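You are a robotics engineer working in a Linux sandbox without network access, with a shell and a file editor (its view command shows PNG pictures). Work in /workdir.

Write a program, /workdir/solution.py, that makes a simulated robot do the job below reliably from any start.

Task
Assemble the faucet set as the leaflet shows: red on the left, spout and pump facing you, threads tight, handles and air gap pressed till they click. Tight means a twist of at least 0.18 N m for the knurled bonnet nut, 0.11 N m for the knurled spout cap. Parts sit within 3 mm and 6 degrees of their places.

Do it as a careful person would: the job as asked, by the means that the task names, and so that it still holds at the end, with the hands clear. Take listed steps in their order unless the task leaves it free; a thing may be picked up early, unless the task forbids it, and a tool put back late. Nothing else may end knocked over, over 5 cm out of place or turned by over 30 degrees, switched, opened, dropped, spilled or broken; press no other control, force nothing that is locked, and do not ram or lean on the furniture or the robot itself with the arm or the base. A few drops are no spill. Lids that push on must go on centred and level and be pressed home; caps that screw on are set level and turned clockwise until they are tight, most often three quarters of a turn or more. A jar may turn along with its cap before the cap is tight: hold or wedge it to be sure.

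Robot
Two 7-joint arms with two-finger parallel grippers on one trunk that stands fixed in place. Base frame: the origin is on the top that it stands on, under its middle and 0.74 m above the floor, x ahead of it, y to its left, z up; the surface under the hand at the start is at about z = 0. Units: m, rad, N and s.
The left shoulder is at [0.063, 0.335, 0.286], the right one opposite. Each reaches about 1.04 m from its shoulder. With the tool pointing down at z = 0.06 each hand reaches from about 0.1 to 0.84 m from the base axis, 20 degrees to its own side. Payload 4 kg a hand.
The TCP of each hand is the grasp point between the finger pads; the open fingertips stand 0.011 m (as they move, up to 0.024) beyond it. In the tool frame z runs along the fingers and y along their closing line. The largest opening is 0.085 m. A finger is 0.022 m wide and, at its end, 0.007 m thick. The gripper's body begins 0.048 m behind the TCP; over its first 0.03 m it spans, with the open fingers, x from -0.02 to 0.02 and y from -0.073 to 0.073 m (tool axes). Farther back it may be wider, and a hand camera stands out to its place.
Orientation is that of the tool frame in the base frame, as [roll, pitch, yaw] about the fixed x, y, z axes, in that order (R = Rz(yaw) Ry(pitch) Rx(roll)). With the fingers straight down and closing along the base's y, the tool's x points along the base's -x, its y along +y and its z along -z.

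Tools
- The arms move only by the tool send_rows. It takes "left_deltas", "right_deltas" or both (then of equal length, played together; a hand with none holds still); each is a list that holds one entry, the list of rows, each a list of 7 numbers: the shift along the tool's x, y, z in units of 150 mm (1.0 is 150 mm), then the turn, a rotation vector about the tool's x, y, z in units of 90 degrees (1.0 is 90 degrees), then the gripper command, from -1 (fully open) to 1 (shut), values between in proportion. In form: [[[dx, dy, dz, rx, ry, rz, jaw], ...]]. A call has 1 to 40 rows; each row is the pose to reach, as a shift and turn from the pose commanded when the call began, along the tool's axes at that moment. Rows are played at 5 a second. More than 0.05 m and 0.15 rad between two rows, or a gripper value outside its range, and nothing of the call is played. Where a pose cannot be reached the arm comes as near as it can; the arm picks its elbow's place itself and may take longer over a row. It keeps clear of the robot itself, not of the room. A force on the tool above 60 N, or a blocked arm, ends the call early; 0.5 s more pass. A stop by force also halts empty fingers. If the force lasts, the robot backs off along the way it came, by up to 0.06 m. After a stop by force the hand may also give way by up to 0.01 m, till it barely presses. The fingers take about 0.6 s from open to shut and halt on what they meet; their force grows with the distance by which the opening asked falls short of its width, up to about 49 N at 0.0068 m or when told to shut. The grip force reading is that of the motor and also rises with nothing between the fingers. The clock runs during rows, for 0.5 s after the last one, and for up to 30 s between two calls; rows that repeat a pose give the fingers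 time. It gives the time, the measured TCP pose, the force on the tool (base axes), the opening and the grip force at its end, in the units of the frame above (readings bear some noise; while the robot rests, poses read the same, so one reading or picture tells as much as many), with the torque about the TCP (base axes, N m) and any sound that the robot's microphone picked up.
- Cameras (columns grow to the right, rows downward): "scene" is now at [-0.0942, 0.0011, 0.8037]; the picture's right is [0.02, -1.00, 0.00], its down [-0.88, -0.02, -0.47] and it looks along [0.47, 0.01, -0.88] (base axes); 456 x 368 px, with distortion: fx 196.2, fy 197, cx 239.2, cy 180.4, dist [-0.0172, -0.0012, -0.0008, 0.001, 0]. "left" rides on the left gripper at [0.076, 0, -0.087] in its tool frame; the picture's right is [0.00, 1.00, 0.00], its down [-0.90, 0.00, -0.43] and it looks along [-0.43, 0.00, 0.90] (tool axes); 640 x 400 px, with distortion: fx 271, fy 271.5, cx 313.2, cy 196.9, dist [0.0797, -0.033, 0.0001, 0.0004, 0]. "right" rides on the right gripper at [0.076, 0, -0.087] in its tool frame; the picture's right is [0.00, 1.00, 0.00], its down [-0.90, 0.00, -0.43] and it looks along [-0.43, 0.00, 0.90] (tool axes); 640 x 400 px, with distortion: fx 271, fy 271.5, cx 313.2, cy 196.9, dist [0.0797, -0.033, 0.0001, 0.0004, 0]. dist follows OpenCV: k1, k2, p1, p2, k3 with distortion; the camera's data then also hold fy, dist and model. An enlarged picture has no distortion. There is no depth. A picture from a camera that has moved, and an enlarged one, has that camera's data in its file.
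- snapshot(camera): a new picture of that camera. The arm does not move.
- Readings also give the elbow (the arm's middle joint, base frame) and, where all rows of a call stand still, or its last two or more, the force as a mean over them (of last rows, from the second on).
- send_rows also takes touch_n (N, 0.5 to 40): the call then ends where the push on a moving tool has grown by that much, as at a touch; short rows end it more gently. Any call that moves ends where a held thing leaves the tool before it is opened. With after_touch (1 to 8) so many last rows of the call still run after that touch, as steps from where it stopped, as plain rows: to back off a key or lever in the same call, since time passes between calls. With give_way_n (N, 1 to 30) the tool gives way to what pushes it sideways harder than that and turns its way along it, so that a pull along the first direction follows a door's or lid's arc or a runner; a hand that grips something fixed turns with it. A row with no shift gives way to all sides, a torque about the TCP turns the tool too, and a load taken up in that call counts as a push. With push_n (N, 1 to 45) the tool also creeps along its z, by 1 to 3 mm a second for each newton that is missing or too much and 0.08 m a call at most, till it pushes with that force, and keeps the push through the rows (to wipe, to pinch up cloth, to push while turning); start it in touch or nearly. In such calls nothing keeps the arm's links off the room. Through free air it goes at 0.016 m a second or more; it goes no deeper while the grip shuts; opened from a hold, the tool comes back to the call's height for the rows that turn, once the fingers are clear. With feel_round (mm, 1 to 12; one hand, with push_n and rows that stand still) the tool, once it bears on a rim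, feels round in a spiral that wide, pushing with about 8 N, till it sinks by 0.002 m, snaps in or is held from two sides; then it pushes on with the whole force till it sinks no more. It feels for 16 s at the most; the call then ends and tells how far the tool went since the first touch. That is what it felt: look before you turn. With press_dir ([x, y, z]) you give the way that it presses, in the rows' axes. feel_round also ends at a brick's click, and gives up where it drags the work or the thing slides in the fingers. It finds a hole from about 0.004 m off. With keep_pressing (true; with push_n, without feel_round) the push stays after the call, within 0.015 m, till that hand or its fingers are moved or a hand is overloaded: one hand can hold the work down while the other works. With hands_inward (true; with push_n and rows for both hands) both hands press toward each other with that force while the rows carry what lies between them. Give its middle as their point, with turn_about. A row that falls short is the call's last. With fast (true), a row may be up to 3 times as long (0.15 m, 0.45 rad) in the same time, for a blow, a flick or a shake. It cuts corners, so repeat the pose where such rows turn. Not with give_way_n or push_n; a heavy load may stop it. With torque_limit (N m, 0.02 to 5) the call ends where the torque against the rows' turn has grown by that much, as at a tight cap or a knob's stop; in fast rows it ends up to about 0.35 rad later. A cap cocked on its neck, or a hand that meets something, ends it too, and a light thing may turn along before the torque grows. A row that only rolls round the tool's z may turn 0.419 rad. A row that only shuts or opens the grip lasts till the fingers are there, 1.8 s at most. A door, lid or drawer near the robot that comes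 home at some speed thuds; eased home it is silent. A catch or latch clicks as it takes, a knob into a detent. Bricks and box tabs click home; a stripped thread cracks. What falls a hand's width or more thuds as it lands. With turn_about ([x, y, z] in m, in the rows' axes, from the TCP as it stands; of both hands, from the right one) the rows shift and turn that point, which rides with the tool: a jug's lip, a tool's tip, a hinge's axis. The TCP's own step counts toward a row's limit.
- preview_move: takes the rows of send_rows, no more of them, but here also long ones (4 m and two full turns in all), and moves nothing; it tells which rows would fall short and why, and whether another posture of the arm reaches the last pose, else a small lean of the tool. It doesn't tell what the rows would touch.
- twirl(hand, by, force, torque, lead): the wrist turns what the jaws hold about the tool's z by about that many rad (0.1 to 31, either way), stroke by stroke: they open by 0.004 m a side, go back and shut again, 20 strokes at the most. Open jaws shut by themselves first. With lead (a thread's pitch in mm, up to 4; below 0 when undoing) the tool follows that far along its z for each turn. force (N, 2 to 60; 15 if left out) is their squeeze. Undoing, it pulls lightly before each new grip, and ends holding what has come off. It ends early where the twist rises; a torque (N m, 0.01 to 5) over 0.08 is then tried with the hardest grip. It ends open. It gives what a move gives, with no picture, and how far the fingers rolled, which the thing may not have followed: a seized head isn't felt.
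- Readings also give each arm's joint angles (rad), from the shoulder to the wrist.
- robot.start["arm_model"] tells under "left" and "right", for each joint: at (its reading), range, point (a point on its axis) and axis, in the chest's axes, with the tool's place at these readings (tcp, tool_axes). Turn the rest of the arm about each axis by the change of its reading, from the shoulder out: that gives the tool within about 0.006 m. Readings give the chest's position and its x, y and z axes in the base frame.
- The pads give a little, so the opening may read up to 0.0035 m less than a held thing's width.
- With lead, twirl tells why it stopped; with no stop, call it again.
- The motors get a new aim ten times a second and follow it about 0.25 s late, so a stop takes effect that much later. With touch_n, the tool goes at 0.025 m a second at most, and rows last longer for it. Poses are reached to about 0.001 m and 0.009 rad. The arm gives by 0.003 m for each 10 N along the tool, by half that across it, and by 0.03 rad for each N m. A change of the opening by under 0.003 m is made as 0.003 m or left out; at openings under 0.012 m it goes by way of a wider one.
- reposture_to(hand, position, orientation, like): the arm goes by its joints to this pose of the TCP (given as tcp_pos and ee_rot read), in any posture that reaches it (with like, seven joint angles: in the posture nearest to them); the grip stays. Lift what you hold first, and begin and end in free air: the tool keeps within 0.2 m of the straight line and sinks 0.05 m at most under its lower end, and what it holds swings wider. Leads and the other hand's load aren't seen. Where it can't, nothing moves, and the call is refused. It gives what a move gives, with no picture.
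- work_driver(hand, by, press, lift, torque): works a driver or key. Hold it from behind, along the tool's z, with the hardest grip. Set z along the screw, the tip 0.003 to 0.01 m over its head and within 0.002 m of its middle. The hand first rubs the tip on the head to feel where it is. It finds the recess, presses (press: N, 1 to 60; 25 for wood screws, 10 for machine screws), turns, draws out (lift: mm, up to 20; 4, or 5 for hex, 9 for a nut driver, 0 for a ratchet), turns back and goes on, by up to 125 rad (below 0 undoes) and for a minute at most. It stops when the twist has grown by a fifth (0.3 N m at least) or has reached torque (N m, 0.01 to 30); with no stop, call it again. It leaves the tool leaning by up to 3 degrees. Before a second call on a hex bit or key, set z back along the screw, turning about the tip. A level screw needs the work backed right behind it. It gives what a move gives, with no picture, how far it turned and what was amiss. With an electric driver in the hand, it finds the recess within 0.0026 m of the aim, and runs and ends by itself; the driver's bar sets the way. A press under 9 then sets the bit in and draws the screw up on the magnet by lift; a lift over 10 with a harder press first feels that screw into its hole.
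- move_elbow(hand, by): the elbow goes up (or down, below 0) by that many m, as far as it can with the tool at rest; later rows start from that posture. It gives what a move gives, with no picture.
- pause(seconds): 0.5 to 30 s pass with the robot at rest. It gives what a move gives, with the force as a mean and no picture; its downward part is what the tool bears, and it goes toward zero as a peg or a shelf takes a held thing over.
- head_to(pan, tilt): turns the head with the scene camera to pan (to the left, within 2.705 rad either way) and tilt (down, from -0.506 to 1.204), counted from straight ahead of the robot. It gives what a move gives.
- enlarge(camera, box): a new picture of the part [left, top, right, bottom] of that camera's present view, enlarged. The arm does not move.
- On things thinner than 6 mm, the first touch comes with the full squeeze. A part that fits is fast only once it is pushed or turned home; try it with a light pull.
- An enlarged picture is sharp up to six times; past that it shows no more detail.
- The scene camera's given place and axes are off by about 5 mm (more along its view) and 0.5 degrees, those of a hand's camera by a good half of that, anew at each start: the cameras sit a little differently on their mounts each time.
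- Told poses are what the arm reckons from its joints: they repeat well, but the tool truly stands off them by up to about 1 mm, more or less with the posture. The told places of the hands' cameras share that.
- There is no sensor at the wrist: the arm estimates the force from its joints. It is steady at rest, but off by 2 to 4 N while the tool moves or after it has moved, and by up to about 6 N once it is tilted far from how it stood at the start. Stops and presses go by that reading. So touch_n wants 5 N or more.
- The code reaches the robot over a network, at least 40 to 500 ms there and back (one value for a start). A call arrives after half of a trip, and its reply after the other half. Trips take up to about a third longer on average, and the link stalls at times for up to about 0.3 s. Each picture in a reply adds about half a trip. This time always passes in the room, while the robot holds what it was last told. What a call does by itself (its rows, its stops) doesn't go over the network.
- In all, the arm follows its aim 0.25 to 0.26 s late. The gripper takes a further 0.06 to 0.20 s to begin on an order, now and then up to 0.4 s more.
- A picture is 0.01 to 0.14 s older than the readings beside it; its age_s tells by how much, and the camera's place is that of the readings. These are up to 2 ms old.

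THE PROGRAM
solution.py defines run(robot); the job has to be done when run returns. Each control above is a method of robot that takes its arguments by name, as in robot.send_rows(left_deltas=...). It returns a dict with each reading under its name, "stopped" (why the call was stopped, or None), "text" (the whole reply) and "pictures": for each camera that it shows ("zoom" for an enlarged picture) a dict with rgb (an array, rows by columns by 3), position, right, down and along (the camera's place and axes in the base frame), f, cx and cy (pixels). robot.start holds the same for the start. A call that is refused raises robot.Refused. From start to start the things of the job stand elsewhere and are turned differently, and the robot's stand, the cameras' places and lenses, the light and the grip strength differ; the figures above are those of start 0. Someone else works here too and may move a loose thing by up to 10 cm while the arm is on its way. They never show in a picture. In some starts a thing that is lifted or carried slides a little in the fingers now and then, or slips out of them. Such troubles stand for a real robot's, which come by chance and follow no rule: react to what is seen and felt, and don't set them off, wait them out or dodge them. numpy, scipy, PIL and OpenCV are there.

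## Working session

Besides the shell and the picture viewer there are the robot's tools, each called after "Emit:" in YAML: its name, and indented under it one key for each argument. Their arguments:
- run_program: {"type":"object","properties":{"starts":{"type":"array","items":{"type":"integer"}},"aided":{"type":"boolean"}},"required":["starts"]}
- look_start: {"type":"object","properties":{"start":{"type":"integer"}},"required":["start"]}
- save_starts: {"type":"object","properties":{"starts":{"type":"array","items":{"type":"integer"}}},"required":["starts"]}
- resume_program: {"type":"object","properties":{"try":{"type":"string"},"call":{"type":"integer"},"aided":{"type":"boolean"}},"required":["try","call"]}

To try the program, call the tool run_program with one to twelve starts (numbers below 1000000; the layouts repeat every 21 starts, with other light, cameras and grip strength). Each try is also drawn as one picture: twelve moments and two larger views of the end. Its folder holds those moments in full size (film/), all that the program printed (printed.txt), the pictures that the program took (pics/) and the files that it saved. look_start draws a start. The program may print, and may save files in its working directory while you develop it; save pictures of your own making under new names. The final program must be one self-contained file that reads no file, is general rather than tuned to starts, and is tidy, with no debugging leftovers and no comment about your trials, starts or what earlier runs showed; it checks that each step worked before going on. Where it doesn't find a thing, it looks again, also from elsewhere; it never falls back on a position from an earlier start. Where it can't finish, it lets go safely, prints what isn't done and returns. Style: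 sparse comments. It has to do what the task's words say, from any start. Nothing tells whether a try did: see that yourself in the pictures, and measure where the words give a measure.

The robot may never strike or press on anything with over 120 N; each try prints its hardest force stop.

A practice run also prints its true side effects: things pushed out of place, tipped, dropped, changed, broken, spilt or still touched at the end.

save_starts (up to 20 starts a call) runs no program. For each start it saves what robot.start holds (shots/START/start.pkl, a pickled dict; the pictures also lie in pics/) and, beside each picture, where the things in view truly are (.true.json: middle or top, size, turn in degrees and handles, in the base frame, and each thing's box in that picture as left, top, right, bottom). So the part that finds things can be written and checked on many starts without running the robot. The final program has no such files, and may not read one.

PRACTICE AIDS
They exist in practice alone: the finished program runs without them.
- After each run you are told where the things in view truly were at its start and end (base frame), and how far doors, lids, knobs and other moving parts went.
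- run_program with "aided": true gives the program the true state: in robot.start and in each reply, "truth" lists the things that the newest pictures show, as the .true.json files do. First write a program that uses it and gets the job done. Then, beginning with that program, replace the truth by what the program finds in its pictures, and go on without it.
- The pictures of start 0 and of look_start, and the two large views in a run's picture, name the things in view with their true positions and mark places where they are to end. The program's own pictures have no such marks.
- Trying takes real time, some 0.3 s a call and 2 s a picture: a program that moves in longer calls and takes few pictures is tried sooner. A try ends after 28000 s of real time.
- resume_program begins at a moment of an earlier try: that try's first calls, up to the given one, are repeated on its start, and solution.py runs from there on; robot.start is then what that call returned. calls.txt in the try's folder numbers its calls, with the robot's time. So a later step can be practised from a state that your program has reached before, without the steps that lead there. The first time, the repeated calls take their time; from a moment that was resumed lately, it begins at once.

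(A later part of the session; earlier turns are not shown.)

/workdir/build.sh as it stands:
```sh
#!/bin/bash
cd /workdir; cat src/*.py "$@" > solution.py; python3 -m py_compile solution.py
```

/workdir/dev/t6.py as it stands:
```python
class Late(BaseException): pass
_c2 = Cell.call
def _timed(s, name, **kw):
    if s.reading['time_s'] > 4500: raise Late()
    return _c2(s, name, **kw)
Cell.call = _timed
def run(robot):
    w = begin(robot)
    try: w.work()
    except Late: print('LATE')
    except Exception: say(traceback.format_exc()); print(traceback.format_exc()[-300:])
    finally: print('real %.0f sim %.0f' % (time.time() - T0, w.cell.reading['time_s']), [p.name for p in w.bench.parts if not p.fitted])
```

```bash
cd /workdir && cat src/50_bench.py
```

```text
# ---------------------------------------------------------------- the bench and plans on it

CELL, CORNER, CELLS = 0.002, np.array([-0.2, -1.0]), (600, 1000)
ROOF = 0.064                # the deck's underside
LEVELS = (0, 0.084, 0.104)  # the tops of bench, deck and deck plate
TAKE_RISE, PUT_RISE = 0.14, 0.06
TAKE_GAPS = (0.007, 0.0035)


def cells(points):
    at = np.clip(((points[..., :2] - CORNER) / CELL).astype(int), 0, np.array(CELLS) - 1)
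    return at[..., 0], at[..., 1]


def disc(radius):
    return cv2.getStructuringElement(cv2.MORPH_ELLIPSE, (2 * round(radius / CELL) + 1,) * 2)


class Relief:
    """The height of everything on the bench, also widened by several margins."""
    MARGINS = (0, 0.002, 0.004, 0.008, 0.014, 0.024)
    PRICES = (np.inf, 16, 6, 2.5, 0.8, 0.25, 0)

    def __init__(self, ground, points):
        self.ground, self.points = ground, points
        self.layers = self.widened(points)
        self.top = self.layers[0]

    def widened(self, points):
        top = self.ground.copy()
        np.maximum.at(top, cells(points), points[:, 2].astype(np.float32))
        return [cv2.dilate(top, disc(margin)) for margin in self.MARGINS]

    def floors(self):
        """The layers of what is lower than the deck."""
        return self.widened(self.points[self.points[:, 2] < ROOF - 0.0005])

    def sunk(self, points, margin):
        return (self.layers[self.MARGINS.index(margin)][cells(points)] - points[..., 2]).max(initial=-1)

    def touching(self, points):
        return (self.layers[1][cells(points)] > points[..., 2]).sum()

    def hides(self, points, eye):
        """The share of the points that is hidden from the eye."""
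        rays = points + unit(eye - points) * np.arange(0.008, 0.2, 0.003)[:, None, None]
        at, z = cells(rays), rays[..., 2]
        return ((self.layers[1][at] > z) & ((self.floors[1][at] > z) | (z > ROOF))).any(0).mean()

    def meets_forearm(self, arm, q):
        forearm = np.linspace(*arm.links.forward(q)[1][1:], 8)[:, None] + circle(1, 1) * 0.035 - EZ * 0.05
        return self.sunk(forearm, 0.024) > 0

    def price(self, points, tucked=False):
        """The price of the least margin round the points; tucked ones may be under the deck."""
        at, z = cells(points), points[..., 2] - 0.001
        for i, margin in enumerate(self.MARGINS):
            clear = self.layers[i][at] < z
            if tucked:
                clear |= (self.floors[i][at] < z) & (z < ROOF - 0.003 - margin)
            if not clear.all():
                return self.PRICES[i]
        return 0


@dataclasses.dataclass
class Stance:
    """A tool pose to work at, with the poses and posture to come from."""
    cost: float = np.inf
    tool: np.ndarray = None
    entry: np.ndarray = None
    hover: np.ndarray = None
    posture: np.ndarray = None
    opening: float = OPEN


@dataclasses.dataclass
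class Move:
    """A way to take a part and slide it free; with a width of 0, to push it; with a twist, to turn it by a pinch."""
    cost: float = np.inf
    arm: Arm = None
    width: float = 0.0
    take: Stance = None
    slide: np.ndarray = None
    seats: bool = False
    twist: np.ndarray = None


def cheapest(options):
    return min(options, key=lambda option: option.cost, default=Stance())


class Bench:
    def __init__(self, arms):
        self.arms, self.parts, self.pose = arms, catalogue(), None
        self.named = {part.name: part for part in self.parts}
        self.valve, self.deck, self.jig = valve_shape(), deck_shape(), jig_shape()
        self.misses = []    # arms with tool poses at which something went wrong
        axes = [c + CELL * (np.arange(n) + 0.5) for c, n in zip(CORNER, CELLS)]
        self.grid = np.stack(np.meshgrid(*axes, 0, indexing='ij'), -1)[:, :, 0].astype(np.float32)
        self.bare, self.cluttered = np.zeros((2, *CELLS), bool)
        feet = [np.zeros(3)] + [arm.links.shoulder for arm in arms]
        away = np.min([np.linalg.norm(self.grid[..., :2] - foot[:2], axis=2) for foot in feet], axis=0)
        self.body, self.shaded = Relief((away < 0.048) * np.float32(0.36), -EZ[None]), away < 0.1

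    def place(self, part):
        return self.pose @ shift(0, *np.array(part.place) * MM) @ turn(EZ, part.facing)

    def seated(self, part, rise=0.0):
        """The part's pose, put straight over its place but turned as it is."""
        return pose(self.place(part)[:3, 3] + EZ * rise) @ turn(EZ, yaw_of(part.pose))

    def things(self, *without):
        fixed = [(shape, self.pose) for shape in (self.valve, self.deck, self.jig) if self.pose is not None]
        return fixed + [(p.shape, p.pose) for p in self.parts if p not in without and p.pose is not None]

    def covers(self, points, margin=0.0):
        """Whether the points are over the bench."""
        return (np.abs(apply(inv(self.pose), points)[..., :2]) < np.array([0.44, 0.64]) - margin).all(-1)

    def under(self, points, margin=0.006):
        """Which of the points are under the deck, or nearly."""
        return (np.abs(apply(inv(self.pose), points)) < (0.06 + margin, 0.22 + margin, ROOF)).all(-1)

    def levels(self, point):
        """The heights on which a part at this point may lie."""
        x, y = np.abs(apply(inv(self.pose), point)[:2])
        return LEVELS[:1 + (x < 0.063 and y < 0.223) + (x < 0.031 and y < 0.133)]

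    def level(self, part):
        return min(self.levels(part.middle), key=lambda level: abs(level - part.points()[:, 2].min()))

    def locate(self, part, T):
        if not part.order:
            x = inv(T)[:3, :3] @ (EX if abs(T[2, 2]) > 0.95 else np.cross(EZ, T[:3, 2]))
            T = T @ turn(EZ, np.arctan2(x[1], x[0]))
        part.pose, footprint = T, np.zeros(CELLS, np.uint8)
        footprint[cells(part.points())] = 1
        self.cluttered &= cv2.dilate(footprint, disc(0.012)) == 0

    def amid_clutter(self, points):
        """Whether the points lie on an unknown thing that is much bigger than they are."""
        labels, at = ndimage.label(self.cluttered)[0], cells(points)
        counts = np.bincount(labels[at], minlength=2)
        label = counts[1:].argmax() + 1
        return counts[label] > 0.5 * len(points) and (labels == label).sum() > 4 * len(set(zip(*at)))

    def note(self, view):
        """Marks where the view shows bare bench, and where something that is no known thing."""
        at, _, inside = view.pixels(self.grid)
        known = np.minimum(view.robot, view.depths(self.things()))
        k = 2 * int(0.004 * view.f / view.eye[2, 3]) + 1
        inside &= (cv2.erode(known, np.ones((k, k), np.uint8))[at] > 8) & self.covers(self.grid)
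        wood = view.colours[WOOD][at] > 0.4
        steep = np.linalg.norm(self.grid[..., :2] - view.eye[:2, 3], axis=2) < 0.5 * view.eye[2, 3]
        self.cluttered[inside] = (~wood & (steep | ~self.bare))[inside]
        self.bare[inside] = ~self.cluttered[inside]

    def clutter(self):
        """Heights for unknown things: those that hide the far edge are tall, and a wide one is the leaning leaflet."""
        if self.pose is None:
            return np.zeros(CELLS, np.float32)
        mask = cv2.morphologyEx((self.cluttered & ~self.shaded).astype(np.uint8), cv2.MORPH_OPEN, disc(0.006))
        mask = ndimage.binary_fill_holes(mask).astype(np.uint8)
        _, labels, stats, _ = cv2.connectedComponentsWithStats(mask)
        wide = (stats[labels, cv2.CC_STAT_WIDTH] * CELL > 0.25) & (mask > 0)
        run = np.zeros(CELLS, np.float32)
        for i in np.flatnonzero(wide.any(1)):
            run[i] = wide[i] * (CELL + ndimage.maximum_filter1d(run[i - 1], 2 * (i % 2) + 1))
        tall = np.isin(labels, labels[(mask > 0) & ~self.covers(self.grid + EX * 0.02)])
        return np.select([wide, tall], [np.minimum(0.012 + 2 * run, 0.29), 0.29], mask * 0.08).astype(np.float32)

    def relief(self, without=None, columns=True):
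        points = [apply(T, shape.skin[:, :3]) for shape, T in self.things(without)]
        return Relief(np.maximum(self.body.top * columns, self.clutter()), np.vstack(points + [-EZ]))

    def room(self, relief, height):
        """How good each cell is to work at: far from all that is higher than height, and in easy reach."""
        taken = (relief.top > height) | ~self.covers(self.grid, 0.03)
        room = np.minimum(cv2.distanceTransform((~taken).astype(np.uint8), cv2.DIST_L2, 5) * CELL, 0.13)
        reach = np.array([np.linalg.norm(self.grid[..., :2] - arm.links.shoulder[:2], axis=2) for arm in self.arms])
        room -= 0.2 * np.maximum(0.22 - self.grid[..., 0], 0)
        return room - 0.3 * np.maximum(np.abs(reach - 0.47) - 0.14, 0).min(0) - 0.02 * reach.max(0)

    def entry(self, T, opening):
        """The pose from which the last of the way to T runs along the fingers, and whether it leads under the deck."""
        fingers = finger_shape(opening).hull(0.01)
        if T[2, 3] > ROOF + 0.02 or not self.under(apply(T, fingers)).any():
            return T @ shift(z=-0.035), False
        ways = [T @ shift(z=-depth) for depth in (0.035, 0.055, 0.075, 0.1)]
        return next((way for way in ways if not self.under(apply(way, fingers)).any()), ways[-1]), True

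    def missed(self, arm, T):
        return sum(other is arm and near(T, miss, 0.03, 0.45) for other, miss in self.misses)

    def stance(self, arm, relief, T, width, rise, gaps=(0.0035,)):
        """What it costs the arm to come down from rise above T and work there."""
        if T[2, 2] > 0.05:
            return Stance()
        options, (entry, tucked) = [], self.entry(T, min(width + 2 * gaps[0], OPEN) if width else 0)
        for room in gaps:
            hand = hand_points(opening := min(width + 2 * room, OPEN) if width else 0)
            price = relief.price(apply(T, hand), tucked)
            if price < np.inf:
                price = max(price, relief.price(apply((T + entry) / 2, hand), tucked), relief.price(apply(entry, hand)))
            options.append((price + 300 * (gaps[0] - room), opening))
        price, opening = min(options)
        q, strain = arm.links.inverse(T) if price < np.inf else (None, 0)
        if q is None or relief.meets_forearm(arm, q):
            return Stance()
        price += 0.6 * (np.pi - lean_of(T)) ** 2 + 20 * max(np.linalg.norm(T[:3, 3] - arm.links.shoulder) - 0.68, 0)
        price += 4 * self.missed(arm, T)
        inward = unit((arm.links.shoulder - T[:3, 3]) * [1, 1, 0])
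        for nearer in (0, 0.04):
            hover = at_height(pose(inward * nearer) @ entry, T[2, 3] + rise)
            above, more = arm.links.inverse(hover, q, 1.0)
            if above is not None and np.abs(above - q).max() < 1.0:
                return Stance(price + (strain + more) / 2 + 50 * nearer, T, entry, hover, above, opening)
        return Stance()

    def slides(self, part, T, relief):
        """The shifts, the best first, after which the part at T can be lifted clear of the deck."""
        points, under = apply(T, part.shape.hull(0.005)), self.under
        if not under(points).any() or points[:, 2].min() > 0.015:
            return [np.zeros(3)]
        found = []
        for way in circle(1, 0.39):
            steps = np.outer(np.arange(0.004, 0.16, 0.004), way)
            paths = points + steps[:, None] + EZ * 0.004
            blocked = under(paths).any(1)
            if not blocked[-1]:
                count = np.argmin(blocked) + 1
                path = paths[:count][~under(paths[:count])]
                inward = np.diff(under(paths[:count]).sum(1)).max(initial=0) > 3
                if not inward and relief.sunk(path, 0.002) < 0:
                    found.append(steps[:count][-1])
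        return sorted(found, key=np.linalg.norm) + [np.zeros(3)] * (not under(points, 0.003).any())

    def take(self, arm, relief, part, T, grip, slides=(np.zeros(3),)):
        best = cheapest(self.stance(arm, relief, T @ S @ grip.tool, grip.width, TAKE_RISE, TAKE_GAPS) for S in part.twins)
        for slide in slides if best.cost < np.inf else ():
            if relief.price(apply(pose(slide) @ best.tool, hand_points(grip.width))) < np.inf:
                return Move(grip.cost + best.cost, arm, grip.width, best, slide)
        return Move()

    def seatings(self, part, relief):
        """The poses in which the part may go on, each with the price of turning it afterwards."""
        place = self.place(part)
        found = [(0, place @ S) for S in part.twins]
        jutting = part.shape.hull()[np.linalg.norm(part.shape.hull()[:, :2], axis=1) > 0.03]
        for way in (1, -1) if part.order == 1 else ():
            yaws = itertools.takewhile(lambda yaw: relief.sunk(apply(place @ turn(EZ, yaw), jutting), 0.008) < 0,
                                       way * np.arange(15, 166, 15) * DEG)
            found += [(2 + abs(yaw), place @ turn(EZ, yaw)) for yaw in list(yaws)[1::2]]
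        return found + [(price + 1, shift(z=part.sinks * MM) @ T) for price, T in found if part.sinks]

    def layings(self, part, relief, held=None):
        """Poses in which the part may be let go on the bench, each with the price of going on from it."""
        found, merit = [], self.room(relief, 0)
        seaters = self.puts(part, relief, [grip for grip in part.grips if grip.seats], self.seatings(part, relief),
                            part.entry * MM + PUT_RISE)
        ways = [part.resting(rest) for rest in part.rests] + ([] if held is None else [downward() @ held])
        for _ in range(4):
            spot = self.grid[np.unravel_index(merit.argmax(), CELLS)].astype(float)
            merit[np.linalg.norm(self.grid - spot, axis=2) < 0.15] = -1
            for (i, T), yaw in itertools.product(enumerate(ways), np.arange(0, 2 * np.pi, np.pi / 4)):
                goal = part.shape.standing(pose(spot) @ turn(EZ, yaw) @ T)
                price = relief.price(apply(goal, part.shape.hull(0.008)) + EZ * 0.003)
                if price < 1:
                    onward = self.best_move(part, goal, relief, seaters).cost if i < len(part.rests) else np.inf
                    price += min(onward, 20 + 3 * lean_of(T) + 10 * (i == len(part.rests)))
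                    twins = part.twins[::1 if part.order else 2] if 0.3 < lean_of(T) < 2.8 else [pose()]
                    found += [(price + 800 * rise, shift(z=rise) @ goal @ S) for S in twins
                              for rise in ([0] if held is None else [0, 0.004, 0.012, 0.03])]
        return found

    def put(self, arm, relief, tool, width, goals, rise):
        best = Stance()
        for price, goal in sorted(goals, key=lambda option: option[0]):
            if price < best.cost:
                stance = self.stance(arm, relief, goal @ tool, width, rise)
                best = cheapest([best, dataclasses.replace(stance, cost=stance.cost + price)])
        return best

    def puts(self, part, relief, grips, goals, rise):
        """The arms and grips that get the part to one of the goals, the cheapest first."""
        found = [(self.put(arm, relief, grip.tool, grip.width, goals, rise).cost, arm, grip)
                 for arm, grip in itertools.product(self.arms, grips)]
        return sorted((option for option in found if option[0] < np.inf), key=lambda option: option[0] + option[2].cost)

    def best_move(self, part, T, relief, puts, slides=(np.zeros(3),)):
        best = Move()
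        for price, arm, grip in puts:
            if price + grip.cost < best.cost:
                move = self.take(arm, relief, part, T, grip, slides)
                best = cheapest([best, dataclasses.replace(move, cost=move.cost + price)])
        return best

    def pushers(self, part, way, aside):
        """Poses of the shut hand behind the part, or in one of its holes, for a push that way."""
        points, middle = part.points(0.004), part.middle * [1, 1, 0] + aside * np.cross(EZ, way)
        across = (points - middle) @ np.cross(EZ, way)
        ahead = ((points - middle) @ way)[np.abs(across) < 0.006]
        if not len(ahead) or aside and np.ptp(across) < 0.06:
            return
        behind = ahead.min()
        leans = [pose()] + [turn(axis, lean * DEG) for axis in circle(1, 1) for lean in (15, 30, 45)]
        for side, lean in itertools.product(range(4), leans):
            T = lean @ downward(np.arctan2(way[1], way[0]) + side * np.pi / 2) @ shift(z=-tip_reach(0))
            T = shift(z=-apply(T, hand_points(0))[:, 2].min()) @ T
            for back, up in itertools.product((0.017, 0.026), (0.003, 0.007)):
                yield pose(middle + way * (behind - back) + EZ * up) @ T, back - 0.011
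            for hook in part.hooks if lean_of(lean) == 0 and lean_of(part.pose) < 0.1 else ():
                yield pose(apply(part.pose, hook) * [1, 1, 0] + EZ * 0.014) @ T, 0

    def nudges(self, part, relief, aside, lane=False):
        """Pushes with shut fingers, so far aside of its middle, that leave the part more room or, in a lane, lead there."""
        everything, room, points = self.relief(), self.room(relief, 0.03), part.points(0.004) + EZ * 0.002

        def gain(step):
            return room[cells(points + step)].mean() - room[cells(points)].mean()

        for way in circle(1, 0.39):
            steps = list(itertools.takewhile(lambda step: relief.touching(points + step) <= relief.touching(points),
                                             np.outer(np.arange(0.015, 0.24, 0.01), way)))
            tried = sum(np.linalg.norm(part.middle - at) < 0.015 and way @ other > 0.7 for at, other in part.pushes)
            push, drag = (max(some, key=gain, default=0 * way) for some in (steps[:7], steps))
            if gain(drag) <= 0.004 or lane and any(way @ other < -0.5 for _, other in part.pushes):
                continue
            push, least = (steps[:7][-1], -0.003) if lane else (push, 0.003)
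            for (T, run_up), arm in itertools.product(self.pushers(part, way, aside), self.arms):
                take = self.stance(arm, everything if run_up else relief, T, 0, TAKE_RISE)
                for step in np.outer((1, 0.75, 0.5), push if run_up else drag) if take.cost < np.inf else ():
                    stroke = step + way * run_up
                    price = relief.price(apply(T, hand_points(0)) + np.linspace(0 * way, stroke, 10)[:, None])
                    if price < np.inf and gain(step) > least and arm.links.inverse(pose(stroke) @ T)[0] is not None:
                        yield Move(take.cost + price + 6 * tried - 150 * gain(step), arm, 0, take, stroke)

    def pinches(self, part, relief, angle):
        """Grips that lie askew to the part by the angle, and so turn it to where it can be taken."""
        everything = self.relief()
        for grip in [grip for grip in part.grips if 0.8 < lean_of(part.pose) < 2.3 and abs(grip.tool[2, 1]) < 0.5]:
            twist = about(apply(part.pose @ grip.tool, EZ * 0.018), turn(EZ, angle))
            slides = self.slides(part, twist @ part.pose, relief)
            for move in (self.take(arm, relief, part, twist @ part.pose, grip, slides) for arm in self.arms):
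                for width in grip.width + np.arange(0.006, 0.04, 0.006) if move.cost < np.inf else ():
                    take = self.stance(move.arm, everything, move.take.tool, width, TAKE_RISE)
                    yield Move(move.cost + take.cost + 100 * width, move.arm, width, take, move.slide, twist=twist)

    def plan(self, part, seat=True):
        """The best way to take the part to its place or, failing that, to a better one on the bench."""
        relief = self.relief(part)
        slides = self.slides(part, part.pose, relief)
        grips = [grip for grip in part.grips
                 if any(self.take(arm, relief, part, part.pose, grip, slides).cost < np.inf for arm in self.arms)]
        puts = self.puts(part, relief, [grip for grip in grips if grip.seats and seat], self.seatings(part, relief),
                         part.entry * MM + PUT_RISE)
        best = dataclasses.replace(self.best_move(part, part.pose, relief, puts, slides), seats=True)
        if grips and best.cost > 12:
            puts = self.puts(part, relief, grips, self.layings(part, relief), PUT_RISE)
            move = self.best_move(part, part.pose, relief, puts, slides)
            best = move if move.cost + 6 < best.cost else best
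        if best.cost < np.inf and best.take.cost < 15:
            return best
        helps = [self.nudges(part, relief, aside * MM) for aside in (0, 12, -12, 24, -24)]
        if best.cost == np.inf:
            helps += [self.pinches(part, relief, way * angle * DEG) for angle in range(10, 60, 10) for way in (1, -1)]
            helps += [self.nudges(part, relief, 0, lane=True)]
        return next((move for move in map(cheapest, helps) if move.cost < np.inf), best)

    def neighbour(self, part):
        """The nearest loose part that hems this one in, by itself or by way of others, and can be moved."""
        row = [part]
        for link in row:
            tree = cKDTree(link.points(0.006))
            gaps = {p: tree.query(p.points(0.006))[0].min() for p in self.parts
                    if p not in row and p.pose is not None and not p.fitted}
            for other in sorted((p for p in gaps if gaps[p] < 0.12), key=gaps.get):
                if self.plan(other, False).cost < np.inf:
                    return other
                row.append(other)
        return None

    def follow(self, move, part, before):
        """The move, adapted to where the part is now seen; None if it no longer suits."""
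        tool = move.take.tool
        T = min((part.pose @ S @ inv(before) @ tool for S in part.twins), key=lambda T: gap(T, tool)[1])
        take = self.stance(move.arm, self.relief(part), T, move.width, TAKE_RISE, TAKE_GAPS)
        if near(T, tool, 0.02, 0.3) and take.cost < move.take.cost + (20 if near(T, tool, 0.003, 0.1) else 4):
            return dataclasses.replace(move, take=take)
        return None
```

```bash
cd /workdir && cp -r src tmp/src_058 && cp solution.py tmp/solution_058.py && (OMP_NUM_THREADS=1 timeout 500 python3 dev/mock.py 1 'pump collar' 'soap pump' > tmp/mock_out.txt 2>&1; tail -5 tmp/mock_out.txt | cut -c1-200; grep -c Traceback tmp/mock/log.txt); ./build.sh; cmp solution.py tmp/solution_058.py && echo same; python3 -m pyflakes solution.py 2>&1 | head; grep -n "open(\|pickle\|np.save\|imwrite\|truth" solution.py
```

```text
0
same
python3.13: No module named pyflakes
```

Emit:
run_program:
  starts: [239,240,241,242,243,244,245,246,247,248,249,250]

```text
start 239: the program ran to its end; ended at 2011 s after 820 calls; force stops 0; side effects: none; picture: runs/058_start239/film.png
truly, at the start (base frame, m): hot cartridge middle [0.159, 0.214, 0.032], turned -177.0 degrees; cold cartridge middle [0.556, -0.067, 0.032], turned -49.0 degrees; deck plate middle [0.192, 0.403, 0.01], turned 72.0 degrees; swivel spout middle [0.436, -0.185, 0.056], turned -90.0 degrees; soap pump collar middle [0.577, 0.557, 0.018], turned 85.0 degrees; soap pump middle [0.722, 0.71, 0.009], turned -78.0 degrees; knurled bonnet nut middle [0.301, 0.719, 0.009], turned -35.0 degrees; hot faucet handle middle [0.512, 0.472, 0.034], turned -52.0 degrees; knurled bonnet nut middle [0.501, 0.156, 0.009], turned 22.0 degrees; cold faucet handle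 middle [0.495, -0.09, 0.034], turned -90.0 degrees; knurled spout cap middle [0.453, 0.034, 0.012], turned -157.0 degrees; air gap cap middle [0.374, 0.489, 0.009], turned 115.0 degrees; air gap cover middle [0.232, -0.016, 0.023], turned 174.0 degrees; leaflet middle [0.639, 0.2, 0.133], turned -90.0 degrees
truly, at the end (base frame, m): cold cartridge middle [0.365, 0.1, 0.126], turned -59.0 degrees; deck plate middle [0.366, 0.2, 0.094], turned -90.0 degrees; swivel spout middle [0.283, 0.201, 0.151], turned -90.0 degrees; soap pump collar middle [0.365, 0.377, 0.084], turned -72.0 degrees; soap pump middle [0.335, 0.375, 0.082], turned -87.0 degrees; knurled bonnet nut middle [0.365, 0.1, 0.12], turned -157.0 degrees; hot faucet handle middle [0.365, 0.3, 0.139], turned -90.0 degrees; knurled bonnet nut middle [0.365, 0.3, 0.12], turned 96.0 degrees; cold faucet handle middle [0.365, 0.1, 0.139], turned 90.0 degrees; knurled spout cap middle [0.365, 0.2, 0.181], turned 144.0 degrees; air gap cap middle [0.365, 0.022, 0.115], turned -50.0 degrees; air gap cover middle [0.365, 0.022, 0.111], turned 158.0 degrees
cold cartridge: it slipped out of the fingers
hot handle: it slipped out of the fingers
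hot handle: it slipped out of the fingers
hot handle: it slipped out of the fingers
cold handle: it slipped out of the fingers
air gap cap: it slipped out of the fingers
air gap cap: it slipped out of the fingers
pump collar: the fingers did not get it

start 240: the program ran to its end; ended at 1245 s after 600 calls; force stops 0; side effects: none; picture: runs/058_start240/film.png
truly, at the start (base frame, m): hot cartridge middle [0.494, 0.261, 0.032], turned -22.0 degrees; cold cartridge middle [0.472, -0.18, 0.032], turned -178.0 degrees; deck plate middle [0.139, 0.085, 0.01], turned -65.0 degrees; swivel spout middle [0.436, -0.335, 0.056], turned -90.0 degrees; soap pump collar middle [0.401, 0.403, 0.02], turned -20.0 degrees; soap pump middle [0.512, 0.489, 0.009], turned 153.0 degrees; knurled bonnet nut middle [0.172, 0.483, 0.009], turned -102.0 degrees; hot faucet handle middle [0.405, 0.317, 0.034], turned -91.0 degrees; knurled bonnet nut middle [0.238, -0.16, 0.009], turned 162.0 degrees; cold faucet handle middle [0.495, -0.25, 0.034], turned -92.0 degrees; knurled spout cap middle [0.487, -0.112, 0.012], turned -118.0 degrees; air gap cap middle [0.164, 0.395, 0.009], turned 0.0 degrees; air gap cover middle [0.23, -0.293, 0.023], turned 142.0 degrees
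truly, at the end (base frame, m): hot cartridge middle [0.365, 0.15, 0.126], turned -112.0 degrees; cold cartridge middle [0.365, -0.05, 0.126], turned -118.0 degrees; deck plate middle [0.365, 0.051, 0.094], turned 90.0 degrees; swivel spout middle [0.283, 0.05, 0.151], turned -90.0 degrees; soap pump collar middle [0.364, 0.227, 0.084], turned -87.0 degrees; soap pump middle [0.333, 0.228, 0.082], turned -90.0 degrees; knurled bonnet nut middle [0.365, 0.15, 0.12], turned -159.0 degrees; hot faucet handle middle [0.365, 0.15, 0.139], turned -90.0 degrees; knurled bonnet nut middle [0.365, -0.05, 0.12], turned -112.0 degrees; cold faucet handle middle [0.365, -0.05, 0.139], turned -180.0 degrees; knurled spout cap middle [0.365, 0.05, 0.181], turned -101.0 degrees; air gap cover middle [0.365, -0.128, 0.111], turned 97.0 degrees

start 241: the program ran to its end; ended at 1412 s after 626 calls; force stops 0; side effects: none; picture: runs/058_start241/film.png
truly, at the start (base frame, m): hot cartridge middle [0.225, 0.331, 0.032], turned 32.0 degrees; cold cartridge middle [0.221, -0.34, 0.032], turned -45.0 degrees; deck plate middle [0.23, -0.04, 0.01], turned 51.0 degrees; swivel spout middle [0.436, -0.385, 0.056], turned -90.0 degrees; soap pump collar middle [0.355, 0.502, 0.018], turned -10.0 degrees; soap pump middle [0.479, 0.538, 0.009], turned -90.0 degrees; knurled bonnet nut middle [0.097, 0.16, 0.009], turned 136.0 degrees; hot faucet handle middle [0.587, 0.313, 0.034], turned -121.0 degrees; knurled bonnet nut middle [0.225, -0.262, 0.009], turned 122.0 degrees; cold faucet handle middle [0.446, -0.263, 0.034], turned -176.0 degrees; knurled spout cap middle [0.59, -0.28, 0.012], turned 60.0 degrees; air gap cap middle [0.609, 0.464,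 0.009], turned -51.0 degrees; air gap cover middle [0.358, -0.522, 0.023], turned 89.0 degrees; cabinet screw box middle [0.52, -0.56, 0.038], turned -6.0 degrees; silicone tube middle [0.72, -0.58, 0.145], turned -90.0 degrees
truly, at the end (base frame, m): hot cartridge middle [0.365, 0.1, 0.126], turned 61.0 degrees; cold cartridge middle [0.365, -0.1, 0.126], turned -91.0 degrees; deck plate middle [0.366, -0.001, 0.094], turned 91.0 degrees; swivel spout middle [0.283, 0.001, 0.151], turned -90.0 degrees; soap pump collar middle [0.366, 0.178, 0.084], turned -67.0 degrees; soap pump middle [0.335, 0.178, 0.082], turned -90.0 degrees; hot faucet handle middle [0.365, 0.1, 0.139], turned 90.0 degrees; knurled bonnet nut middle [0.365, 0.1, 0.12], turned 142.0 degrees; cold faucet handle middle [0.365, -0.1, 0.139], turned 0.0 degrees; knurled spout cap middle [0.365, 0.0, 0.181], turned -85.0 degrees; air gap cap middle [0.365, -0.178, 0.115], turned -126.0 degrees; air gap cover middle [0.365, -0.178, 0.111], turned -152.0 degrees
soap pump: it cannot be put there as it sits in the fingers

start 242: the program ran to its end; ended at 1208 s after 580 calls; force stops 0; side effects: none; picture: runs/058_start242/film.png
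truly, at the start (base frame, m): hot cartridge middle [0.351, 0.457, 0.032], turned 14.0 degrees; cold cartridge middle [0.489, -0.12, 0.032], turned -169.0 degrees; deck plate middle [0.198, -0.033, 0.01], turned -84.0 degrees; swivel spout middle [0.436, -0.385, 0.056], turned -90.0 degrees; soap pump collar middle [0.218, 0.271, 0.018], turned -103.0 degrees; soap pump middle [0.51, 0.357, 0.009], turned 13.0 degrees; knurled bonnet nut middle [0.634, 0.283, 0.009], turned -31.0 degrees; hot faucet handle middle [0.502, 0.114, 0.034], turned 67.0 degrees; knurled bonnet nut middle [0.172, -0.497, 0.009], turned -112.0 degrees; cold faucet handle middle [0.41, -0.306, 0.034], turned -2.0 degrees; knurled spout cap middle [0.614, -0.346, 0.012], turned 68.0 degrees; air gap cap middle [0.148, 0.169, 0.009], turned 36.0 degrees; air gap cover middle [0.326, -0.492, 0.023], turned -62.0 degrees; leaflet middle [0.688, 0.005, 0.133], turned -90.0 degrees
truly, at the end (base frame, m): hot cartridge middle [0.366, 0.1, 0.126], turned -16.0 degrees; cold cartridge middle [0.365, -0.1, 0.126], turned 56.0 degrees; deck plate middle [0.366, 0.0, 0.094], turned -90.0 degrees; swivel spout middle [0.282, 0.001, 0.151], turned -91.0 degrees; soap pump collar middle [0.365, 0.178, 0.084], turned 47.0 degrees; soap pump middle [0.335, 0.177, 0.082], turned -90.0 degrees; knurled bonnet nut middle [0.365, -0.1, 0.12], turned 2.0 degrees; hot faucet handle middle [0.366, 0.1, 0.139], turned 180.0 degrees; cold faucet handle middle [0.365, -0.1, 0.139], turned 180.0 degrees; knurled spout cap middle [0.365, 0.0, 0.181], turned -107.0 degrees; air gap cover middle [0.365, -0.178, 0.111], turned 58.0 degrees

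start 243: the program ran to its end; ended at 1433 s after 608 calls; force stops 0; side effects: none; picture: runs/058_start243/film.png
truly, at the start (base frame, m): hot cartridge middle [0.482, 0.438, 0.032], turned -28.0 degrees; cold cartridge middle [0.635, -0.212, 0.032], turned 138.0 degrees; deck plate middle [0.203, 0.156, 0.01], turned 114.0 degrees; swivel spout middle [0.436, -0.385, 0.056], turned -90.0 degrees; soap pump collar middle [0.564, 0.464, 0.018], turned 52.0 degrees; soap pump middle [0.47, 0.385, 0.058], turned -90.0 degrees; knurled bonnet nut middle [0.225, 0.47, 0.009], turned 67.0 degrees; hot faucet handle middle [0.462, 0.249, 0.034], turned 34.0 degrees; knurled bonnet nut middle [0.165, -0.234, 0.009], turned 135.0 degrees; cold faucet handle middle [0.449, -0.271, 0.034], turned 40.0 degrees; knurled spout cap middle [0.391, -0.555, 0.012], turned -173.0 degrees; air gap cap middle [0.631, 0.364, 0.009], turned 38.0 degrees; air gap cover middle [0.207, -0.401, 0.023], turned 167.0 degrees; leaflet middle [0.662, 0.072, 0.133], turned -94.0 degrees
truly, at the end (base frame, m): hot cartridge middle [0.365, 0.099, 0.126], turned -148.0 degrees; cold cartridge middle [0.365, -0.1, 0.126], turned -117.0 degrees; deck plate middle [0.365, 0.0, 0.094], turned 90.0 degrees; swivel spout middle [0.283, 0.0, 0.151], turned -90.0 degrees; soap pump collar middle [0.364, 0.179, 0.084], turned 37.0 degrees; soap pump middle [0.334, 0.18, 0.082], turned -91.0 degrees; hot faucet handle middle [0.365, 0.099, 0.139], turned 90.0 degrees; cold faucet handle middle [0.365, -0.1, 0.139], turned 180.0 degrees; knurled spout cap middle [0.365, 0.0, 0.181], turned -139.0 degrees; air gap cap middle [0.365, -0.178, 0.115], turned 53.0 degrees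; air gap cover middle [0.365, -0.178, 0.111], turned 167.0 degrees

start 244: the program ran to its end; ended at 1261 s after 586 calls; force stops 0; side effects: none; picture: runs/058_start244/film.png
truly, at the start (base frame, m): hot cartridge middle [0.434, 0.319, 0.032], turned -176.0 degrees; cold cartridge middle [0.505, -0.034, 0.032], turned 70.0 degrees; deck plate middle [0.217, 0.087, 0.01], turned -100.0 degrees; swivel spout middle [0.436, -0.385, 0.056], turned -90.0 degrees; soap pump collar middle [0.187, 0.341, 0.018], turned -111.0 degrees; soap pump middle [0.486, 0.417, 0.009], turned -154.0 degrees; knurled bonnet nut middle [0.334, 0.554, 0.009], turned -149.0 degrees; hot faucet handle middle [0.492, 0.224, 0.034], turned -96.0 degrees; knurled bonnet nut middle [0.647, -0.402, 0.009], turned -26.0 degrees; cold faucet handle middle [0.482, -0.178, 0.034], turned -87.0 degrees; knurled spout cap middle [0.414, -0.519, 0.012], turned 179.0 degrees; air gap cap middle [0.476, 0.09, 0.009], turned -85.0 degrees; air gap cover middle [0.157, -0.251, 0.023], turned -2.0 degrees
truly, at the end (base frame, m): hot cartridge middle [0.366, 0.1, 0.126], turned -130.0 degrees; cold cartridge middle [0.366, -0.1, 0.126], turned -110.0 degrees; deck plate middle [0.366, -0.001, 0.094], turned 89.0 degrees; swivel spout middle [0.283, 0.001, 0.151], turned -90.0 degrees; soap pump collar middle [0.364, 0.178, 0.084], turned 32.0 degrees; soap pump middle [0.334, 0.177, 0.082], turned -89.0 degrees; knurled bonnet nut middle [0.365, 0.1, 0.12], turned -18.0 degrees; hot faucet handle middle [0.366, 0.1, 0.139], turned 180.0 degrees; knurled bonnet nut middle [0.365, -0.1, 0.12], turned 159.0 degrees; cold faucet handle middle [0.366, -0.1, 0.139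], turned 0.0 degrees; knurled spout cap middle [0.365, 0.0, 0.181], turned 109.0 degrees; air gap cap middle [0.365, -0.178, 0.115], turned -9.0 degrees; air gap cover middle [0.365, -0.178, 0.111], turned -138.0 degrees

start 245: the program ran to its end; ended at 1341 s after 608 calls; force stops 0; side effects: none; picture: runs/058_start245/film.png
truly, at the start (base frame, m): cold cartridge middle [0.328, -0.341, 0.032], turned 170.0 degrees; deck plate middle [0.121, 0.107, 0.01], turned -98.0 degrees; swivel spout middle [0.386, -0.185, 0.056], turned -90.0 degrees; soap pump collar middle [0.497, 0.613, 0.018], turned -54.0 degrees; soap pump middle [0.463, 0.516, 0.009], turned 92.0 degrees; knurled bonnet nut middle [0.285, 0.679, 0.009], turned 72.0 degrees; hot faucet handle middle [0.43, 0.411, 0.034], turned 127.0 degrees; knurled bonnet nut middle [0.24, -0.356, 0.009], turned 135.0 degrees; cold faucet handle middle [0.43, -0.058, 0.034], turned -26.0 degrees; knurled spout cap middle [0.153, -0.103, 0.012], turned 145.0 degrees; air gap cap middle [0.152, 0.339, 0.009], turned -169.0 degrees; air gap cover middle [0.613, -0.047, 0.023], turned 3.0 degrees; leaflet middle [0.603, 0.22, 0.133], turned -92.0 degrees; pocket screw box middle [0.45, 0.76, 0.038], turned 5.0 degrees
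truly, at the end (base frame, m): deck plate middle [0.315, 0.2, 0.094], turned -90.0 degrees; swivel spout middle [0.233, 0.201, 0.151], turned -91.0 degrees; soap pump collar middle [0.314, 0.379, 0.084], turned -7.0 degrees; soap pump middle [0.284, 0.379, 0.082], turned -91.0 degrees; knurled bonnet nut middle [0.315, 0.3, 0.12], turned 17.0 degrees; hot faucet handle middle [0.315, 0.3, 0.139], turned 1.0 degrees; cold faucet handle middle [0.314, 0.1, 0.139], turned -90.0 degrees; knurled spout cap middle [0.315, 0.2, 0.181], turned -179.0 degrees; air gap cover middle [0.315, 0.022, 0.111], turned -177.0 degrees

start 246: the program ran to its end; ended at 1433 s after 714 calls; force stops 0; side effects: none; picture: runs/058_start246/film.png
truly, at the start (base frame, m): hot cartridge middle [0.468, -0.199, 0.032], turned -37.0 degrees; cold cartridge middle [0.173, -0.307, 0.032], turned -95.0 degrees; deck plate middle [0.13, -0.168, 0.01], turned 37.0 degrees; swivel spout middle [0.436, -0.585, 0.056], turned -90.0 degrees; soap pump collar middle [0.338, 0.322, 0.018], turned -134.0 degrees; soap pump middle [0.483, 0.241, 0.009], turned 91.0 degrees; knurled bonnet nut middle [0.452, 0.143, 0.009], turned -120.0 degrees; hot faucet handle middle [0.439, 0.061, 0.034], turned -99.0 degrees; knurled bonnet nut middle [0.355, -0.686, 0.009], turned 50.0 degrees; cold faucet handle middle [0.478, -0.461, 0.034], turned -94.0 degrees; knurled spout cap middle [0.626, -0.477, 0.012], turned 4.0 degrees; air gap cap middle [0.195, 0.041, 0.009], turned 109.0 degrees; air gap cover middle [0.38, -0.49, 0.023], turned -30.0 degrees; leaflet middle [0.652, -0.142, 0.133], turned -93.0 degrees
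truly, at the end (base frame, m): hot cartridge middle [0.366, -0.1, 0.126], turned -51.0 degrees; deck plate middle [0.366, -0.201, 0.094], turned 90.0 degrees; swivel spout middle [0.283, -0.2, 0.151], turned -90.0 degrees; soap pump collar middle [0.365, -0.021, 0.084], turned -69.0 degrees; soap pump middle [0.334, -0.021, 0.082], turned -90.0 degrees; knurled bonnet nut middle [0.365, -0.3, 0.12], turned -154.0 degrees; hot faucet handle middle [0.366, -0.1, 0.139], turned -90.0 degrees; cold faucet handle middle [0.365, -0.3, 0.139], turned 180.0 degrees; knurled spout cap middle [0.365, -0.2, 0.181], turned -113.0 degrees; air gap cover middle [0.365, -0.378, 0.111], turned -116.0 degrees
soap pump: it slipped out of the fingers

start 247: the program ran to its end; ended at 1396 s after 597 calls; force stops 0; side effects: none; picture: runs/058_start247/film.png
truly, at the start (base frame, m): hot cartridge middle [0.319, 0.462, 0.032], turned -55.0 degrees; cold cartridge middle [0.102, -0.191, 0.032], turned -18.0 degrees; deck plate middle [0.209, 0.066, 0.01], turned -102.0 degrees; swivel spout middle [0.436, -0.285, 0.056], turned -90.0 degrees; soap pump collar middle [0.251, 0.491, 0.018], turned 86.0 degrees; soap pump middle [0.494, 0.456, 0.009], turned -54.0 degrees; knurled bonnet nut middle [0.219, 0.361, 0.009], turned -70.0 degrees; hot faucet handle middle [0.464, 0.259, 0.034], turned 13.0 degrees; knurled bonnet nut middle [0.256, -0.425, 0.009], turned -142.0 degrees; cold faucet handle middle [0.461, -0.144, 0.034], turned 10.0 degrees; knurled spout cap middle [0.376, -0.175, 0.012], turned -101.0 degrees; air gap cap middle [0.326, 0.574, 0.009], turned 69.0 degrees; air gap cover middle [0.242, -0.35, 0.023], turned 7.0 degrees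; leaflet middle [0.662, 0.059, 0.133], turned -79.0 degrees
truly, at the end (base frame, m): hot cartridge middle [0.365, 0.2, 0.126], turned -99.0 degrees; deck plate middle [0.366, 0.099, 0.094], turned -90.0 degrees; swivel spout middle [0.283, 0.101, 0.151], turned -91.0 degrees; soap pump collar middle [0.365, 0.278, 0.084], turned 112.0 degrees; soap pump middle [0.335, 0.277, 0.082], turned -87.0 degrees; knurled bonnet nut middle [0.365, 0.2, 0.12], turned -90.0 degrees; hot faucet handle middle [0.365, 0.2, 0.139], turned -90.0 degrees; cold faucet handle middle [0.366, 0.0, 0.139], turned -90.0 degrees; knurled spout cap middle [0.365, 0.1, 0.181], turned -95.0 degrees; air gap cap middle [0.365, -0.078, 0.115], turned 128.0 degrees; air gap cover middle [0.365, -0.078, 0.111], turned 82.0 degrees

start 248: the program ran to its end; ended at 1546 s after 667 calls; force stops 0; side effects: none; picture: runs/058_start248/film.png
truly, at the start (base frame, m): hot cartridge middle [0.509, 0.3, 0.032], turned -9.0 degrees; cold cartridge middle [0.409, -0.257, 0.032], turned -13.0 degrees; deck plate middle [0.166, -0.143, 0.01], turned -136.0 degrees; swivel spout middle [0.386, -0.435, 0.056], turned -90.0 degrees; soap pump collar middle [0.137, 0.053, 0.018], turned -102.0 degrees; soap pump middle [0.463, 0.361, 0.009], turned 108.0 degrees; knurled bonnet nut middle [0.403, -0.014, 0.009], turned 47.0 degrees; hot faucet handle middle [0.523, 0.197, 0.034], turned -111.0 degrees; knurled bonnet nut middle [0.46, -0.167, 0.009], turned -8.0 degrees; cold faucet handle middle [0.423, -0.337, 0.034], turned -115.0 degrees; air gap cap middle [0.343, 0.213, 0.009], turned -14.0 degrees; air gap cover middle [0.317, -0.553, 0.023], turned 134.0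 degrees; leaflet middle [0.622, -0.111, 0.133], turned -98.0 degrees; cabinet screw box middle [0.47, -0.61, 0.038], turned -6.0 degrees; silicone tube middle [0.67, -0.63, 0.145], turned -90.0 degrees
truly, at the end (base frame, m): hot cartridge middle [0.315, 0.05, 0.126], turned -114.0 degrees; cold cartridge middle [0.315, -0.15, 0.126], turned 122.0 degrees; deck plate middle [0.315, -0.051, 0.094], turned 90.0 degrees; swivel spout middle [0.233, -0.05, 0.151], turned -90.0 degrees; soap pump collar middle [0.314, 0.128, 0.084], turned -54.0 degrees; soap pump middle [0.283, 0.127, 0.082], turned -90.0 degrees; knurled bonnet nut middle [0.315, -0.15, 0.12], turned -138.0 degrees; hot faucet handle middle [0.315, 0.05, 0.139], turned 90.0 degrees; knurled bonnet nut middle [0.315, 0.05, 0.12], turned 6.0 degrees; cold faucet handle middle [0.315, -0.15, 0.139], turned 90.0 degrees; knurled spout cap middle [0.315, -0.05, 0.181], turned 92.0 degrees; air gap cap middle [0.315, -0.228, 0.115], turned 136.0 degrees; air gap cover middle [0.315, -0.228, 0.111], turned -167.0 degrees
soap pump: it cannot be made out in the fingers

start 249: the program ran to its end; ended at 1501 s after 616 calls; force stops 0; side effects: none; picture: runs/058_start249/film.png
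truly, at the start (base frame, m): hot cartridge middle [0.149, 0.615, 0.032], turned -132.0 degrees; cold cartridge middle [0.203, -0.134, 0.032], turned 135.0 degrees; deck plate middle [0.111, 0.028, 0.01], turned 80.0 degrees; swivel spout middle [0.386, -0.185, 0.056], turned -90.0 degrees; soap pump collar middle [0.53, 0.497, 0.018], turned 177.0 degrees; soap pump middle [0.444, 0.67, 0.009], turned -6.0 degrees; knurled bonnet nut middle [0.162, 0.453, 0.009], turned 125.0 degrees; hot faucet handle middle [0.381, 0.482, 0.034], turned -51.0 degrees; knurled bonnet nut middle [0.591, -0.167, 0.009], turned -92.0 degrees; cold faucet handle middle [0.467, -0.096, 0.034], turned -61.0 degrees; knurled spout cap middle [0.374, -0.251, 0.012], turned -177.0 degrees; air gap cap middle [0.558, 0.561, 0.009], turned 152.0 degrees; air gap cover middle [0.203, -0.038, 0.023], turned 171.0 degrees; leaflet middle [0.558, 0.188, 0.133], turned -105.0 degrees
truly, at the end (base frame, m): hot cartridge middle [0.316, 0.3, 0.126], turned 152.0 degrees; deck plate middle [0.316, 0.201, 0.094], turned 90.0 degrees; swivel spout middle [0.233, 0.2, 0.151], turned -90.0 degrees; soap pump collar middle [0.314, 0.378, 0.084], turned -66.0 degrees; soap pump middle [0.284, 0.378, 0.082], turned -90.0 degrees; knurled bonnet nut middle [0.315, 0.1, 0.12], turned -74.0 degrees; hot faucet handle middle [0.316, 0.3, 0.139], turned -1.0 degrees; cold faucet handle middle [0.315, 0.1, 0.139], turned -90.0 degrees; knurled spout cap middle [0.315, 0.2, 0.181], turned 99.0 degrees; air gap cap middle [0.315, 0.022, 0.115], turned -148.0 degrees; air gap cover middle [0.315, 0.022, 0.111], turned -179.0 degrees
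air gap cover: it slipped out of the fingers
air gap cover: it slipped out of the fingers

start 250: the program ran to its end; ended at 1332 s after 610 calls; force stops 0; side effects: none; picture: runs/058_start250/film.png
truly, at the start (base frame, m): hot cartridge middle [0.244, 0.072, 0.032], turned -154.0 degrees; cold cartridge middle [0.464, -0.107, 0.032], turned -31.0 degrees; deck plate middle [0.147, -0.092, 0.01], turned 61.0 degrees; swivel spout middle [0.436, -0.485, 0.056], turned -90.0 degrees; soap pump collar middle [0.471, -0.039, 0.018], turned 139.0 degrees; soap pump middle [0.509, 0.355, 0.009], turned 173.0 degrees; knurled bonnet nut middle [0.562, 0.336, 0.009], turned 122.0 degrees; hot faucet handle middle [0.49, 0.148, 0.034], turned -120.0 degrees; cold faucet handle middle [0.426, -0.415, 0.034], turned -77.0 degrees; knurled spout cap middle [0.38, -0.668, 0.012], turned 49.0 degrees; air gap cap middle [0.284, 0.298, 0.009], turned -145.0 degrees; air gap cover middle [0.186, -0.332, 0.023], turned -17.0 degrees; leaflet middle [0.672, -0.131, 0.133], turned -82.0 degrees; cabinet screw box middle [0.52, -0.66, 0.038], turned -6.0 degrees
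truly, at the end (base frame, m): cold cartridge middle [0.365, -0.2, 0.126], turned -1.0 degrees; deck plate middle [0.366, -0.101, 0.094], turned -90.0 degrees; swivel spout middle [0.283, -0.1, 0.151], turned -90.0 degrees; soap pump collar middle [0.364, 0.079, 0.084], turned -127.0 degrees; soap pump middle [0.334, 0.079, 0.082], turned -89.0 degrees; knurled bonnet nut middle [0.365, 0.0, 0.12], turned 30.0 degrees; hot faucet handle middle [0.365, 0.0, 0.139], turned -90.0 degrees; cold faucet handle middle [0.365, -0.2, 0.139], turned 0.0 degrees; knurled spout cap middle [0.365, -0.1, 0.181], turned -170.0 degrees; air gap cover middle [0.365, -0.278, 0.111], turned 28.0 degrees
```

```bash
cd /workdir && cmp solution.py tmp/solution_058.py && echo "solution.py = solution_058"; find runs/058_start239 -maxdepth 1 | head -20; cat runs/058_start239/printed.txt | cut -c1-200 | head -30
```

```text
solution.py = solution_058
runs/058_start239
runs/058_start239/film
runs/058_start239/calls.txt
runs/058_start239/solution.py
runs/058_start239/printed.txt
runs/058_start239/pics
runs/058_start239/film.png
cold cartridge: it slipped out of the fingers
hot handle: it slipped out of the fingers
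hot handle: it slipped out of the fingers
hot handle: it slipped out of the fingers
cold handle: it slipped out of the fingers
air gap cap: it slipped out of the fingers
air gap cap: it slipped out of the fingers
pump collar: the fingers did not get it
```

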